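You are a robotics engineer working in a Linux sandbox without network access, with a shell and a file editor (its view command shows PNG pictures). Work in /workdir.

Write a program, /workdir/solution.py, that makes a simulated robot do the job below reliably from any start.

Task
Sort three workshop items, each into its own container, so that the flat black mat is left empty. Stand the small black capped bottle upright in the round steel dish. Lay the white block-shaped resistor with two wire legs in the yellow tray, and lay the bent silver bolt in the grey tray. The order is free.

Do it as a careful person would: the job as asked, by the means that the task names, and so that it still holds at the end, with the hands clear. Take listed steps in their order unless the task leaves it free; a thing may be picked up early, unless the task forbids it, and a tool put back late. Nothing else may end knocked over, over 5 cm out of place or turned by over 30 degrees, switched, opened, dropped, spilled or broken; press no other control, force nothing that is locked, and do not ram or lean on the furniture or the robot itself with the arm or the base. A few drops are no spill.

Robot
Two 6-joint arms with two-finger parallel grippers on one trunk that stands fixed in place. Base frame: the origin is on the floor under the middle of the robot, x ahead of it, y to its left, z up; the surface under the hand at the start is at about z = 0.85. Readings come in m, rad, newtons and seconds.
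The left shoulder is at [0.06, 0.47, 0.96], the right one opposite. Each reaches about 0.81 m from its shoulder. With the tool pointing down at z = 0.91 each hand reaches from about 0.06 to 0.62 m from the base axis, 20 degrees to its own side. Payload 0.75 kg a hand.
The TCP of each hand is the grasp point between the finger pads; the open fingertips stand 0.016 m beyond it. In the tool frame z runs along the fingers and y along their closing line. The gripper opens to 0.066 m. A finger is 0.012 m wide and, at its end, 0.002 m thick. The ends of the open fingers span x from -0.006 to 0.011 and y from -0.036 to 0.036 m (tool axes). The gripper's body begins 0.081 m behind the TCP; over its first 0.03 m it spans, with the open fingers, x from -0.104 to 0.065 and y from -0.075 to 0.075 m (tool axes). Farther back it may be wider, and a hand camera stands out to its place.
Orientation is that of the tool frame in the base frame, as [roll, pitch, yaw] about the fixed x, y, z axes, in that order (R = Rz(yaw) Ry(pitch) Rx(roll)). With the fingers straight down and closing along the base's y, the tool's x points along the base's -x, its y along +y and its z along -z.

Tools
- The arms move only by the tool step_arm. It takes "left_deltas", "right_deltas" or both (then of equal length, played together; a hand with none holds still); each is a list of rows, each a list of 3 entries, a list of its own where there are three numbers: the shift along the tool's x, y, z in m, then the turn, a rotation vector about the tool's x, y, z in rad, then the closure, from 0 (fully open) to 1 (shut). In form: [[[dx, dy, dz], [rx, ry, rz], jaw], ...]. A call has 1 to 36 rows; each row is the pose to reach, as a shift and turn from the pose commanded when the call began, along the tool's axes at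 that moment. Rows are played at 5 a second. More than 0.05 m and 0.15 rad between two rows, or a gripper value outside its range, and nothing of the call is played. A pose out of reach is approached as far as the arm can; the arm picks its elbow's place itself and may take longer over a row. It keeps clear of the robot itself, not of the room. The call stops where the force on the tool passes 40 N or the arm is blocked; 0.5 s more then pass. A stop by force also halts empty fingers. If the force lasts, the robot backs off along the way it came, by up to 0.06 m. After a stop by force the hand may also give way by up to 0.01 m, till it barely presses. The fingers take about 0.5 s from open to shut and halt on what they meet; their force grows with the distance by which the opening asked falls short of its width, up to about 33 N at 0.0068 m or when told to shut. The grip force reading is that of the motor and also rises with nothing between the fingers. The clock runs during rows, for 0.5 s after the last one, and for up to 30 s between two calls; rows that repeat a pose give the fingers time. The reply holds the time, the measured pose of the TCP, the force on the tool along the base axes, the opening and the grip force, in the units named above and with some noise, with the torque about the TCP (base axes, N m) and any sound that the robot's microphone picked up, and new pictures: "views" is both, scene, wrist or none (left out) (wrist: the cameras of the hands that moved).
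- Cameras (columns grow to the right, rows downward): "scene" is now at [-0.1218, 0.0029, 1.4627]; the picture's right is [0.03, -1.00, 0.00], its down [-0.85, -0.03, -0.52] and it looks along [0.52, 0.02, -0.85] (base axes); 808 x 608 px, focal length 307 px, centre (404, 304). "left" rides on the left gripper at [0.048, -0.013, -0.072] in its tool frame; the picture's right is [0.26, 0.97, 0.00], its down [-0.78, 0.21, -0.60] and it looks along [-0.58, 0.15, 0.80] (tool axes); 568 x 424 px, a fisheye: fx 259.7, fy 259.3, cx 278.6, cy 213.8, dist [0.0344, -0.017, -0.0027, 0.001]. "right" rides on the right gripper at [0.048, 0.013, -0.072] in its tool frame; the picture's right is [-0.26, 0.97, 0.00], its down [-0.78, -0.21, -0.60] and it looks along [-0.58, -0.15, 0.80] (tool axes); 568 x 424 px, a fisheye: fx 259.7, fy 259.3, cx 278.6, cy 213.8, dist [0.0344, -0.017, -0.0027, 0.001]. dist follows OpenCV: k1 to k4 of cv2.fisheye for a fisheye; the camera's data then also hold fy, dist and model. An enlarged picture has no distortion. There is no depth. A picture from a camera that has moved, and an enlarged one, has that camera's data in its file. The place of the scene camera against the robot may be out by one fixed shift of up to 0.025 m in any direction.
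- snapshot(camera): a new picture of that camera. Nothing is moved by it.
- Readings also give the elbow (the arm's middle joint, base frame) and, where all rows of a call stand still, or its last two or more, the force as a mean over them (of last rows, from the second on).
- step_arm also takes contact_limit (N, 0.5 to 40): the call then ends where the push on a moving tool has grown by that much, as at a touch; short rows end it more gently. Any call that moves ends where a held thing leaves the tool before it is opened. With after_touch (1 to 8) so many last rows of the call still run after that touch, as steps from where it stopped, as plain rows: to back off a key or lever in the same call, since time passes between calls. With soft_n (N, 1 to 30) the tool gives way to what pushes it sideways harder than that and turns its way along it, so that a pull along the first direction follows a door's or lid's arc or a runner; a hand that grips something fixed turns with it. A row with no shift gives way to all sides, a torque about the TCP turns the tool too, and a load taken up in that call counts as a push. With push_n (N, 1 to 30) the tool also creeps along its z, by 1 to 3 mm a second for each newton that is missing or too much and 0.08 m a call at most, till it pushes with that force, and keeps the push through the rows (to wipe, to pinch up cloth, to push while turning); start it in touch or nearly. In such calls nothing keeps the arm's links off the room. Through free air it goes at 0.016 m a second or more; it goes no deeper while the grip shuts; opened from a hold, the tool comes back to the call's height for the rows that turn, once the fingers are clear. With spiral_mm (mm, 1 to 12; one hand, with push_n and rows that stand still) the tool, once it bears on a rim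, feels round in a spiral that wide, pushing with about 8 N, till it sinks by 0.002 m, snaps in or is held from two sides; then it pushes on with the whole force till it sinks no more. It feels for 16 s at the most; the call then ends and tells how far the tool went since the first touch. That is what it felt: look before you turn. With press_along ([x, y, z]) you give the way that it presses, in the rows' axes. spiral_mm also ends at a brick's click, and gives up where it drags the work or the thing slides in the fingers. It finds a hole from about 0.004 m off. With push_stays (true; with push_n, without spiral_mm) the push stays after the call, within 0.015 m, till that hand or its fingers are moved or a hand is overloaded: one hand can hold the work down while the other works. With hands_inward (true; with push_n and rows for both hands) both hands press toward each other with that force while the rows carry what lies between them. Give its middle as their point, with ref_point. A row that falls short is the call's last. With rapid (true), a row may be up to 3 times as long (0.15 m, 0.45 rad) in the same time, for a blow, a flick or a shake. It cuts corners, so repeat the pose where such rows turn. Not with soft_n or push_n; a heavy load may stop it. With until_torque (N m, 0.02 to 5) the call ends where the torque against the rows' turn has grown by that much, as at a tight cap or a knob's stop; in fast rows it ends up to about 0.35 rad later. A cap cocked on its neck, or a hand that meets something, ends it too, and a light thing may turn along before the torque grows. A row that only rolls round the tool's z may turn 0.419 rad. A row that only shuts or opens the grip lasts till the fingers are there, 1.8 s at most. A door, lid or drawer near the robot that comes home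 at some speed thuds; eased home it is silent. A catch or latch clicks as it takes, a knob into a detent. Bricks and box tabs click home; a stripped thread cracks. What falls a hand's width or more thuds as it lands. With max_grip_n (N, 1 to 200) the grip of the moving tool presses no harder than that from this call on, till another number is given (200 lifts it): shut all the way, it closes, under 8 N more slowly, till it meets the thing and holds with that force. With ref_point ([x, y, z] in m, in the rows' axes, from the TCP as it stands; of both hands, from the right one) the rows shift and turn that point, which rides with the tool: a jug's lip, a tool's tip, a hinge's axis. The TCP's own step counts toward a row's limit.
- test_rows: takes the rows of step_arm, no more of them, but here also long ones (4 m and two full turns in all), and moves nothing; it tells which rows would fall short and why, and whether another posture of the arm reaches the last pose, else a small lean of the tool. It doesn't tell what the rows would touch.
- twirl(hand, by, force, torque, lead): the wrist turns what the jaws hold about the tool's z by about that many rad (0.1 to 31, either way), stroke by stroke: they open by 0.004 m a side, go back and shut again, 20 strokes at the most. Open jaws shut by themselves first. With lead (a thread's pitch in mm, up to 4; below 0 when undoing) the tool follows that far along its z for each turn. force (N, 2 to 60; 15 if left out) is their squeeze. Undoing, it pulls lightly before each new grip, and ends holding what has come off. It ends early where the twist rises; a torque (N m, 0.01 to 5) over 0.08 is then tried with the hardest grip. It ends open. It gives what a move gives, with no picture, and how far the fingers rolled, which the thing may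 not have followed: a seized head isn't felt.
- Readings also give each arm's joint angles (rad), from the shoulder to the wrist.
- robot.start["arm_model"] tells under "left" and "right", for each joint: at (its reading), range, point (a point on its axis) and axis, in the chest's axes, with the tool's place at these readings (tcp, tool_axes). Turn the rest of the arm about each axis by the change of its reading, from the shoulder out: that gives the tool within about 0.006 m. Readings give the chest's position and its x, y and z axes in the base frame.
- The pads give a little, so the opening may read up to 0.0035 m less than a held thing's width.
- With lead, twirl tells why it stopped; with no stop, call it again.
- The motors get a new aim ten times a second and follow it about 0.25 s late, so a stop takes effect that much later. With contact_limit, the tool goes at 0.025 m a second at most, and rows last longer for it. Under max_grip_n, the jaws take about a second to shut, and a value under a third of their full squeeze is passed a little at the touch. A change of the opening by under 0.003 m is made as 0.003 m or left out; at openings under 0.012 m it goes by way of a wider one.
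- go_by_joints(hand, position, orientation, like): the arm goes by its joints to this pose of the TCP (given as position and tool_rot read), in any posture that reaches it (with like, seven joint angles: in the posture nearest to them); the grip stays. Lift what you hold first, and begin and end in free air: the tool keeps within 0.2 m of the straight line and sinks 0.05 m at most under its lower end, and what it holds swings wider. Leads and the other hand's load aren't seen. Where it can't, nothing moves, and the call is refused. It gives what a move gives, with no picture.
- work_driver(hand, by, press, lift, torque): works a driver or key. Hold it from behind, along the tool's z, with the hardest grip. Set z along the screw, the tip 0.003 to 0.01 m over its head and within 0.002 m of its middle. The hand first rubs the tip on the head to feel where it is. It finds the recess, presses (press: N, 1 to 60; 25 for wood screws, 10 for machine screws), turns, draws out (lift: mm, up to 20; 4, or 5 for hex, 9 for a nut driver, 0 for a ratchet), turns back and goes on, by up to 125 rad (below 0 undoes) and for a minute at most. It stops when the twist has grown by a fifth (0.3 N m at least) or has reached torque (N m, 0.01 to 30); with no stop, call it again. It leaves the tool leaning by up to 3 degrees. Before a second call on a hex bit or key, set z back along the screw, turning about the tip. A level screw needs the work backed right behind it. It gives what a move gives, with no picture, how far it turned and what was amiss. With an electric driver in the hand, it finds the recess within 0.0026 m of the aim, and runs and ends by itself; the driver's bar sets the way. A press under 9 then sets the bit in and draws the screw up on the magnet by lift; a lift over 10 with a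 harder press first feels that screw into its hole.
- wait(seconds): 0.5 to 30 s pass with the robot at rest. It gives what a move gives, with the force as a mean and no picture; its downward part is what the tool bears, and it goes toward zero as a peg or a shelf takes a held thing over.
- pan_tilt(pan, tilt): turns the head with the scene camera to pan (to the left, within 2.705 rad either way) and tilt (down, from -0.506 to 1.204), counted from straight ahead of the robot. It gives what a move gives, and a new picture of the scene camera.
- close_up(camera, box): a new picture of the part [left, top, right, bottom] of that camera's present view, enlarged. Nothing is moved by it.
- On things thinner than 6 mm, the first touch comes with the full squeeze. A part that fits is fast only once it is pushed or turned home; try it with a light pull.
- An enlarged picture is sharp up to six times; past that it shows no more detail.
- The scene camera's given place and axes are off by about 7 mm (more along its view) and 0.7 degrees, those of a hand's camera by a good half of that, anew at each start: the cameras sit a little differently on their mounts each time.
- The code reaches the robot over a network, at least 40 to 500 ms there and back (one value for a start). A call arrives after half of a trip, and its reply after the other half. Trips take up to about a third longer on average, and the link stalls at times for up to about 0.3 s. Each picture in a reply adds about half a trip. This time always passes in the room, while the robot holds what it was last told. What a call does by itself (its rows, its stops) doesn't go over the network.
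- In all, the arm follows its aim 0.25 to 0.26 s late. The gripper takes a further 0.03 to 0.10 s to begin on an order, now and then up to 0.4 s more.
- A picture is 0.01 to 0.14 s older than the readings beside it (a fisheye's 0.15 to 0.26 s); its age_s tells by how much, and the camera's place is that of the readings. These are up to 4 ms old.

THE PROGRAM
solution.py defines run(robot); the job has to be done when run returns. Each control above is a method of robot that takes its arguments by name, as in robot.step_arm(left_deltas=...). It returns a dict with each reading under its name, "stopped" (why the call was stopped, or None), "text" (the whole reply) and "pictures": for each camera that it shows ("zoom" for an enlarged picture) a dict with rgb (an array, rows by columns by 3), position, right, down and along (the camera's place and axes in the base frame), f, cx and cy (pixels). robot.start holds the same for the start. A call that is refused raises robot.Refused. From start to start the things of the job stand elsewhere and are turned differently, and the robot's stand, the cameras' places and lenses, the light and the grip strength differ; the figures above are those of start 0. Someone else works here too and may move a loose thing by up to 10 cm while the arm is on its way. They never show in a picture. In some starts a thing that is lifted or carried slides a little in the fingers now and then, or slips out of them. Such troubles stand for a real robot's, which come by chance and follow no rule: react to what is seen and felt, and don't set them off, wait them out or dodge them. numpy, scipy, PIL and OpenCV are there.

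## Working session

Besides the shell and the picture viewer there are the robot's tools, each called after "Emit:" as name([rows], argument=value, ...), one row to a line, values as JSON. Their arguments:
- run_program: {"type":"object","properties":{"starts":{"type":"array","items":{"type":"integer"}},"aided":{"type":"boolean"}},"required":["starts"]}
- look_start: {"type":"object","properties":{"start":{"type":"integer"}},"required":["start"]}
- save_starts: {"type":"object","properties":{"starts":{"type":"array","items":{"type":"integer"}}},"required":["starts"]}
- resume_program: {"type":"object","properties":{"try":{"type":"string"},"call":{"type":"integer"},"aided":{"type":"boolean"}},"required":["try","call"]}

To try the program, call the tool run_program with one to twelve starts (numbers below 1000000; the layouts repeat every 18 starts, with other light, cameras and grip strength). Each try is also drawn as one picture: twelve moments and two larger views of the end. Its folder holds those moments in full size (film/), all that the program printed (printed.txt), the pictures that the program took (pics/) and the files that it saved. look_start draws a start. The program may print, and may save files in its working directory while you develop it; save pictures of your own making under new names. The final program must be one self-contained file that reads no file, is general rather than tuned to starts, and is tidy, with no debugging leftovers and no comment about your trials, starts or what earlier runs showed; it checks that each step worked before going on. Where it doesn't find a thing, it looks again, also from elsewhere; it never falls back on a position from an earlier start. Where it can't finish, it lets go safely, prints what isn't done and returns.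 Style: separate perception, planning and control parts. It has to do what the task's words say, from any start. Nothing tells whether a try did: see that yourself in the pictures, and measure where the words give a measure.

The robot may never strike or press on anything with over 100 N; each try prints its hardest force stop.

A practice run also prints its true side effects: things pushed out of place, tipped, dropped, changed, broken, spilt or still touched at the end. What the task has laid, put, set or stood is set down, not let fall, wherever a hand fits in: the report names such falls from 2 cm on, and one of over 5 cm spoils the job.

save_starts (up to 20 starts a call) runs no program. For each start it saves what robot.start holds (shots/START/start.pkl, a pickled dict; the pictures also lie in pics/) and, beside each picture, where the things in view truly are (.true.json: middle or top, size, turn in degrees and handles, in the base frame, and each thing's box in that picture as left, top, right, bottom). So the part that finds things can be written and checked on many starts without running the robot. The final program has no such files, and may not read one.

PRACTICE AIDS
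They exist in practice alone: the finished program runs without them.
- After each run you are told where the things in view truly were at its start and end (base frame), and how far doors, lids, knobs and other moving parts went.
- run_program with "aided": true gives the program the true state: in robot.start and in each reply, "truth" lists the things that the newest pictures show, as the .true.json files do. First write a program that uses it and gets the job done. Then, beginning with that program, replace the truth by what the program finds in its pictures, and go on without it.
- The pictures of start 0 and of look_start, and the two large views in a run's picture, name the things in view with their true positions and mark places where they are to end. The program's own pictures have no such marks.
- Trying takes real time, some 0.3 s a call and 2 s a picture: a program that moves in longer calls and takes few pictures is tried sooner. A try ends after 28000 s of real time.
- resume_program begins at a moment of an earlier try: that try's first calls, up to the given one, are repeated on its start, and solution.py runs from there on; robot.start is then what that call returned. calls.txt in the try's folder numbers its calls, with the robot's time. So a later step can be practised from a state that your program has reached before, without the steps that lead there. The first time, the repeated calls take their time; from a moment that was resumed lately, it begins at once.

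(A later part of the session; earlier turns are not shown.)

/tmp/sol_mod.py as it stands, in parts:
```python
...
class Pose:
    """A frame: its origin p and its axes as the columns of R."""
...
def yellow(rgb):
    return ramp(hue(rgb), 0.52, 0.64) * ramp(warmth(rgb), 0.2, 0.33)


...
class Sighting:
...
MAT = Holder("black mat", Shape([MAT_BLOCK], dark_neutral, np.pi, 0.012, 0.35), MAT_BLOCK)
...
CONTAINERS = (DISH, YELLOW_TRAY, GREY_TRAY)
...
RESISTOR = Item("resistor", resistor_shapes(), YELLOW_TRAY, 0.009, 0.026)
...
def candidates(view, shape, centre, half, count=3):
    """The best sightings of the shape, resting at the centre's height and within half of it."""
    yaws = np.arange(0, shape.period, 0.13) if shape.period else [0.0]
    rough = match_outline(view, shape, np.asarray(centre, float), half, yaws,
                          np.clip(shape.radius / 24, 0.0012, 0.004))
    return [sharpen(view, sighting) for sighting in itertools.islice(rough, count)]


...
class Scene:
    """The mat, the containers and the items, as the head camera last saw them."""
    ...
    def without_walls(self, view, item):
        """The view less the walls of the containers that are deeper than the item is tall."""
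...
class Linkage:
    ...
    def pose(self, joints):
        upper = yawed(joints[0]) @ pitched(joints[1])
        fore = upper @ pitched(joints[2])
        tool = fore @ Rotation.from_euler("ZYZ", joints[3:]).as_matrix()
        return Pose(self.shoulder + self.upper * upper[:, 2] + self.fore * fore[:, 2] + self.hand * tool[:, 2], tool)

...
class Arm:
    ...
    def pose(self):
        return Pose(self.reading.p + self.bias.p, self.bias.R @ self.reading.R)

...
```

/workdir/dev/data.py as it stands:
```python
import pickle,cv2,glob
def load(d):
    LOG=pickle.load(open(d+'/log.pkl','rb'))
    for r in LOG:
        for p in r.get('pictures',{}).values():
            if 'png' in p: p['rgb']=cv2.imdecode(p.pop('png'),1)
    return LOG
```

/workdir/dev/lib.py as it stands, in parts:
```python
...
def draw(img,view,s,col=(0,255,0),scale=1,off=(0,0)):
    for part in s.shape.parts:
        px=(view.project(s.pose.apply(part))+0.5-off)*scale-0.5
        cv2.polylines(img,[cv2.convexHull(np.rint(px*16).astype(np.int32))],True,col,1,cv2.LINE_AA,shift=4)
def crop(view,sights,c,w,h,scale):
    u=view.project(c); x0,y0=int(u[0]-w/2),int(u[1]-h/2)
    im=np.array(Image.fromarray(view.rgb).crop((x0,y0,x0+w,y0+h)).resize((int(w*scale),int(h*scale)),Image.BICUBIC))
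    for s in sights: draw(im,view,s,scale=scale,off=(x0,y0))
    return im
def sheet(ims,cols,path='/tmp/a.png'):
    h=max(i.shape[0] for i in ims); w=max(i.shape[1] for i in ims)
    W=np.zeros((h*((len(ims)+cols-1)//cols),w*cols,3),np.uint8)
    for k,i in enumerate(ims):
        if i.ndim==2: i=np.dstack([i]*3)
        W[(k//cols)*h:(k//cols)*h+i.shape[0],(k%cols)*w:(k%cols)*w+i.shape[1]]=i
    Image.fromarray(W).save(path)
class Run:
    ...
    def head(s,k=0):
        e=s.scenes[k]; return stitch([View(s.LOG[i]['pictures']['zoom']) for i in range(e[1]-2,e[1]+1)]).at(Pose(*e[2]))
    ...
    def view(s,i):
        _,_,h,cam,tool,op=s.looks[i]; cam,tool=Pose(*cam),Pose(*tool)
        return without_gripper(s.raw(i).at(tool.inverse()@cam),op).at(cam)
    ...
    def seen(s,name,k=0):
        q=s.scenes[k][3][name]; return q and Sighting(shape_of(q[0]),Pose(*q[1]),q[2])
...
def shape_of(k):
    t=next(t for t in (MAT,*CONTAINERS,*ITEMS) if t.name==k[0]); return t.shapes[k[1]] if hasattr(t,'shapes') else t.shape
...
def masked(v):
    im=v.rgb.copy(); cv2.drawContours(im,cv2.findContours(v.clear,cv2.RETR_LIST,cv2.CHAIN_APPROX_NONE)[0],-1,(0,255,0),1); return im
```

View /tmp/a.png

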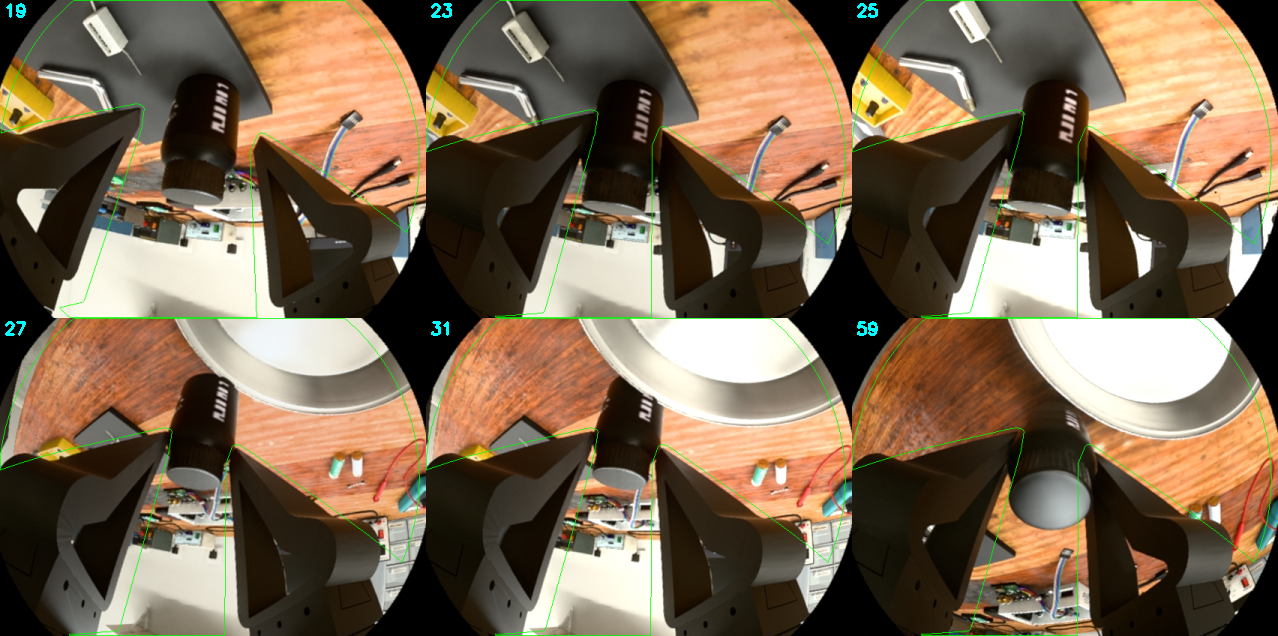

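```bash
cd /workdir/dev; cat > t20.py <<'E'
from lib import *
ims=[]
for st,k in (('40',4),('36',3),('39',3),('38',-1),('37',-1)):
    R=Run(st); k=min(k,len(R.scenes)-1); v=R.head(k); y=R.seen('yellow tray',k)
    S=Scene.__new__(Scene); S.seen={h:R.seen(h.name,k) for h in (MAT,*CONTAINERS)}
    w=S.without_walls(v,RESISTOR)
    c=candidates(w,RESISTOR.shapes[0],np.r_[y.pose.p[:2],0.852],0.06)
    print(st,[(round(s.score,2),(s.pose.p*1e3).round()) for s in c],y.pose.p)
    u=copy.copy(w); u.rgb=masked(w)
    ims.append(crop(u,[],y.pose.p,140,105,3))
R=Run('40'); ims.append(crop(R.head(4),[R.seen('resistor',4)],R.seen('steel dish',4).pose.p+[0,0,0.02],210,158,2))
for st,i in (('40',115),):
    R=Run(st); print(sorted(R.looks)); 
sheet(ims,3)
E
python t20.py; grep -n "^\[1[01][0-9] " ../runs/006_start40/dev.txt | cut -c1-170 | tail -22
```

```text
40 [(0.33, array([ 515., -241.,  852.])), (0.19, array([ 502., -270.,  852.])), (0.13, array([ 544., -311.,  852.]))] [ 0.52 -0.24  0.85]
36 [(0.5, array([413., -79., 852.])), (0.14, array([400., -45., 852.])), (0.14, array([440.,  -5., 852.]))] [ 0.41 -0.08  0.85]
39 [(0.51, array([458., -14., 852.])), (0.28, array([450.,  24., 852.])), (0.18, array([504.,  39., 852.]))] [ 0.45 -0.02  0.85]
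38 [(0.48, array([ 362., -202.,  852.])), (0.21, array([ 338., -202.,  852.])), (0.2, array([ 356., -169.,  852.]))] [ 0.36 -0.2   0.85]
37 [(0.23, array([ 391., -204.,  852.])), (0.12, array([ 451., -190.,  852.])), (0.1, array([ 454., -268.,  852.]))] [ 0.39 -0.23  0.85]
[11, 13, 15, 17, 19, 21, 25, 27, 29, 31, 33, 35, 40, 49, 51, 53, 55, 57, 60, 62, 64, 66, 68, 70, 75, 83, 91, 93, 95, 99, 101, 103, 105, 107, 116, 124, 126, 134, 142]
143:[104 182s]    truth power resistor [0.502, -0.243, 0.879] yaw -104.0 tilt 5 [0.874, 0.884]
144:[104 182s]  move r tip [ 514.1 -244.6  879.4] err [ 0.4 -2.3 -0.6] 0.3deg F [-12.  -4.   1.] op 7.8 
145:[105 182s]  look r tip [ 514.5 -246.8  879.4] shift [-0.   0.2  0.6] 0.2deg bias [15.6 -7.2  2.6] [ 2.8  3.1 -2.1]
146:[105 182s]   follow  0.72 shift [1.1 0.5] 2.8deg
147:[106 184s]    truth power resistor [0.501, -0.24, 0.861] yaw -104.0 tilt 4 [0.855, 0.866]
148:[106 184s]  move r tip [ 514.1 -244.6  861.4] err [-1.5  0.5 -0.7] 0.5deg F [-1. -0.  6.] op 7.8 
149:[107 184s]  look r tip [ 512.9 -244.4  860.9] shift [ 0.3 -0.2  0.2] 0.2deg bias [15.9 -7.3  2.8] [ 2.7  3.1 -2.3]
150:[108 186s]    truth power resistor [0.5, -0.24, 0.858] yaw -104.0 tilt 4 [0.852, 0.863]
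151:[108 186s]  move r tip [ 512.9 -244.4  857.9] err [-0.1  0.   0.1] 0.0deg F [4. 1. 5.] op 7.8 
152:[109 188s]    truth power resistor [0.501, -0.24, 0.857] yaw -104.0 tilt 4 [0.852, 0.863]
153:[109 188s]  move r tip [ 512.8 -244.4  856.7] err [0.  0.1 0.9] 0.1deg F [3. 1. 6.] op 7.8 
154:[110 189s]  move r tip [ 512.8 -244.3  856.6] err [0.4 0.2 0.6] 0.1deg F [ 1. -0.  8.] op 7.8 
155:[111 190s]  move r tip [ 513.2 -244.1  856.5] err [0.2 0.1 0.8] 0.1deg F [-2. -2. 10.] op 7.8 
156:[112 191s]    truth parts tray [0.503, -0.241, 0.86] yaw 82.0 tilt 0 [0.85, 0.87]
157:[112 191s]  move r tip [ 513.4 -244.   856.5] err [0.6 0.3 0.9] 0.3deg F [ 2. -0. 11.] op 7.8 
158:[113 192s]  move r tip [ 514.1 -243.7  858.4] err [-0.8  0.1 -0.6] 0.2deg F [12.  4. -7.] op 7.8 
159:[114 194s]    truth power resistor [0.501, -0.239, 0.856] yaw -104.0 tilt 0 [0.852, 0.861]
160:[114 194s]  grip r 0.020999999999999998 -> 20.8 0.0 tip [ 513.1 -243.5  858.7]
161:[115 196s]  move r tip [ 513.1 -243.5  877.7] err [0.2 1.1 0.7] 0.4deg F [ 1.  1. -9.] op 20.8 
162:[116 196s]  look r tip [ 513.2 -242.2  878. ] shift [-0.1  0.2 -0.4] 0.3deg bias [15.8 -7.2  2.4] [ 3.   3.  -2.1]
163:[117 199s]  move r tip [ 513.2 -242.2  918. ] err [-0.5 -0.6 -0.6] 0.1deg F [  1.   0. -10.] op 20.8 
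164:[118 205s]  move r tip [ 266.3 -520.  1084. ] err [-2.1 -0.2  1. ] 0.4deg F [ 3.  1. -8.] op 20.8 
```

View /tmp/a.png

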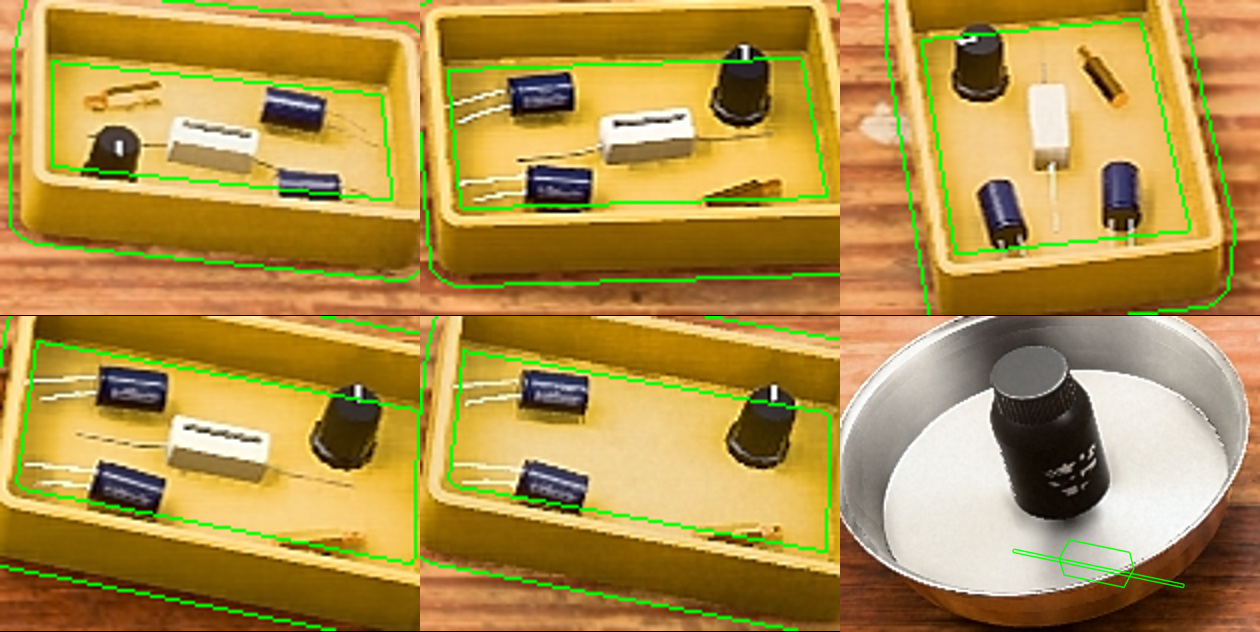

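```bash
cd /workdir; for s in 36 39 40; do echo == $s; awk '/PLAN/{print substr($0,1,60); h=0} /grip . 0.0 ->/{h=1} h&&/follow/{print}' runs/006_start$s/dev.txt | head -14; done; grep -n -B6 -A3 "truth scrap" runs/006_start36/dev.txt | tail -24 | cut -c1-150
```

```text
== 36
[8 12s] PLAN bottle left cost 0.00 0.00 lean 0 roll 0 steel 
[27 51s]   follow  0.80 shift [-2.7  0.2] 0.0deg
[29 53s]   follow  0.84 shift [-2.6  0.1] 0.0deg
[31 56s]   follow  0.73 shift [-2.9  0.3] 0.0deg
[45 78s] PLAN bolt left cost 1.07 0.41 lean 18 roll 0 grey t
[62 112s]   follow  0.85 shift [0.2 0.2] 0.6deg
[64 114s]   follow  0.74 shift [-2.6  2.5] 2.0deg
[78 138s] PLAN resistor left cost 0.76 1.36 lean 30 roll 0 y
[93 174s]   follow  0.70 shift [ 0.7 -9.4] -0.6deg
[95 177s]   follow  0.79 shift [ 0.2 -4.7] -0.5deg
== 39
[8 12s] PLAN bottle left cost 0.00 0.00 lean 0 roll 0 steel 
[27 49s]   follow  0.83 shift [-1.5  0.1] 0.0deg
[29 51s]   follow  0.79 shift [-1.8  0. ] 0.0deg
[31 54s]   follow  0.69 shift [-1.6 -0. ] 0.0deg
[44 73s] PLAN bolt left cost 0.49 0.49 lean 24 roll 0 grey t
[60 105s]   follow  0.90 shift [-0.9  0.1] 0.2deg
[62 107s]   follow  0.86 shift [-0.9  0.1] 0.0deg
[75 127s] PLAN resistor left cost 0.90 1.31 lean 24 roll 5 y
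[92 161s]   follow  0.68 shift [9.  1.5] -0.6deg
[94 164s]   follow  0.70 shift [6.2 1. ] -0.3deg
== 40
[8 11s] PLAN bottle left cost 1.19 1.10 lean 36 roll 0 steel
[29 51s]   follow  0.84 shift [1.5 0.3] 0.0deg
[31 53s]   follow  0.83 shift [0.5 0.6] 0.0deg
[33 55s]   follow  0.80 shift [-1.6  0.3] 0.0deg
[46 74s] PLAN bolt right cost 0.59 0.06 lean 8 roll 5 grey t
[64 107s]   follow  0.78 shift [-0.3 -0.7] 0.4deg
[66 109s]   follow  0.82 shift [-0.5 -0.9] 0.1deg
[68 112s]   follow  0.83 shift [-0.3 -0.6] 0.0deg
[81 130s] PLAN resistor right cost 0.38 0.37 lean 12 roll 0 
[89 152s] PLAN resistor right cost 1.31 0.84 lean 24 roll 5 
[103 179s]   follow  0.41 shift [6.1 4.4] 13.8deg
[105 182s]   follow  0.72 shift [1.1 0.5] 2.8deg
[122 205s] PLAN resistor left cost 58.45 5.36 lean 12 roll -
[132 228s] PLAN resistor left cost 53.16 5.38 lean 12 roll -
1-[1 3s]    truth flux bottle [0.4, 0.18, 0.887] yaw -90.0 tilt 0 [0.859, 0.914]
2-[1 3s]    truth power resistor [0.325, 0.175, 0.863] yaw -90.0 tilt 0 [0.859, 0.868]
3-[1 3s]    truth bent bolt [0.388, 0.115, 0.863] yaw 81.0 tilt 0 [0.857, 0.868]
4:[1 3s]    truth scrap tray [0.273, -0.112, 0.86] yaw -31.0 tilt 0 [0.85, 0.87]
5-[1 3s]    truth parts tray [0.414, -0.067, 0.86] yaw -87.0 tilt 0 [0.85, 0.87]
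6-[1 3s]    truth steel parts dish [0.361, 0.398, 0.871] yaw -83.0 tilt 0 [0.85, 0.892]
7-[1 3s]  move l tip [ 266.3  520.  1084. ] err [0.3 0.7 2.6] 0.9deg F [12.  1.  9.] op 65.9 
--
93-[67 120s]  move l tip [ 254.9 -115.4  860.6] err [-0.7 -0.9 -0.9] 0.3deg F [ 3. -7.  5.] op 6.1 
94-[68 122s]    truth bent bolt [0.276, -0.114, 0.859] yaw 57.0 tilt 0 [0.853, 0.865]
95-[68 122s]  move l tip [ 254.2 -116.4  856.7] err [ 0.1 -0.3  1.3] 0.1deg F [ 2. -6.  6.] op 6.1 
96-[69 124s]    truth bent bolt [0.276, -0.114, 0.856] yaw 57.0 tilt 0 [0.85, 0.862]
97-[69 124s]  move l tip [ 254.3 -116.7  855.5] err [-0.5  0.4 -0.5] 0.0deg F [ 3. -7.  7.] op 6.1 
98-[70 125s]    truth bent bolt [0.271, -0.115, 0.856] yaw 57.0 tilt 0 [0.85, 0.861]
99:[70 125s]    truth scrap tray [0.268, -0.114, 0.86] yaw -31.0 tilt 0 [0.85, 0.87]
100-[70 125s]  grip l 0.0195 -> 19.2 0.0 tip [ 254.2 -116.3  855. ]
101:[71 128s]    truth scrap tray [0.267, -0.113, 0.86] yaw -31.0 tilt 0 [0.85, 0.87]
102-[71 128s]  move l tip [ 254.2 -116.3  872.6] err [-0.7  0.8 -1.4] 0.2deg F [ 2. -2. -8.] op 19.2 
103-[72 128s]  look l tip [ 254.5 -115.4  870.5] shift [ 1.1  0.1 -0.7] 0.3deg bias [ -7.1 -12.1   2. ] [-1.7  0.5  2. ]
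104-[73 131s]  move l tip [ 254.5 -115.4  910.5] err [ 0.   0.1 -1.5] 0.1deg F [ -1.   2. -10.] op 19.2 
```

```bash
cd /workdir/dev; cat > t21.py <<'E'
from lib import *
ims=[]
for st,i in (('36',93),('39',92),('40',103)):
    R=Run(st); v=R.view(i); e=[e for e in R.EV if e[0]=='follow' and e[1]==i][0]
    im=masked(v); draw(im,v,Sighting(shape_of(e[2]),Pose(*e[3]),0),(255,0,255)); draw(im,v,Sighting(shape_of(e[2]),Pose(*e[4]),0),(0,255,255))
    ims.append(cv2.resize(im,(426,318),interpolation=cv2.INTER_AREA))
    ims.append(cv2.resize((yellow(v.rgb.astype(np.float32))*255).astype(np.uint8),(426,318),interpolation=cv2.INTER_AREA))
sheet(ims[::2]+ims[1::2],3)
E
python t21.py
```

```text
(no output)
```

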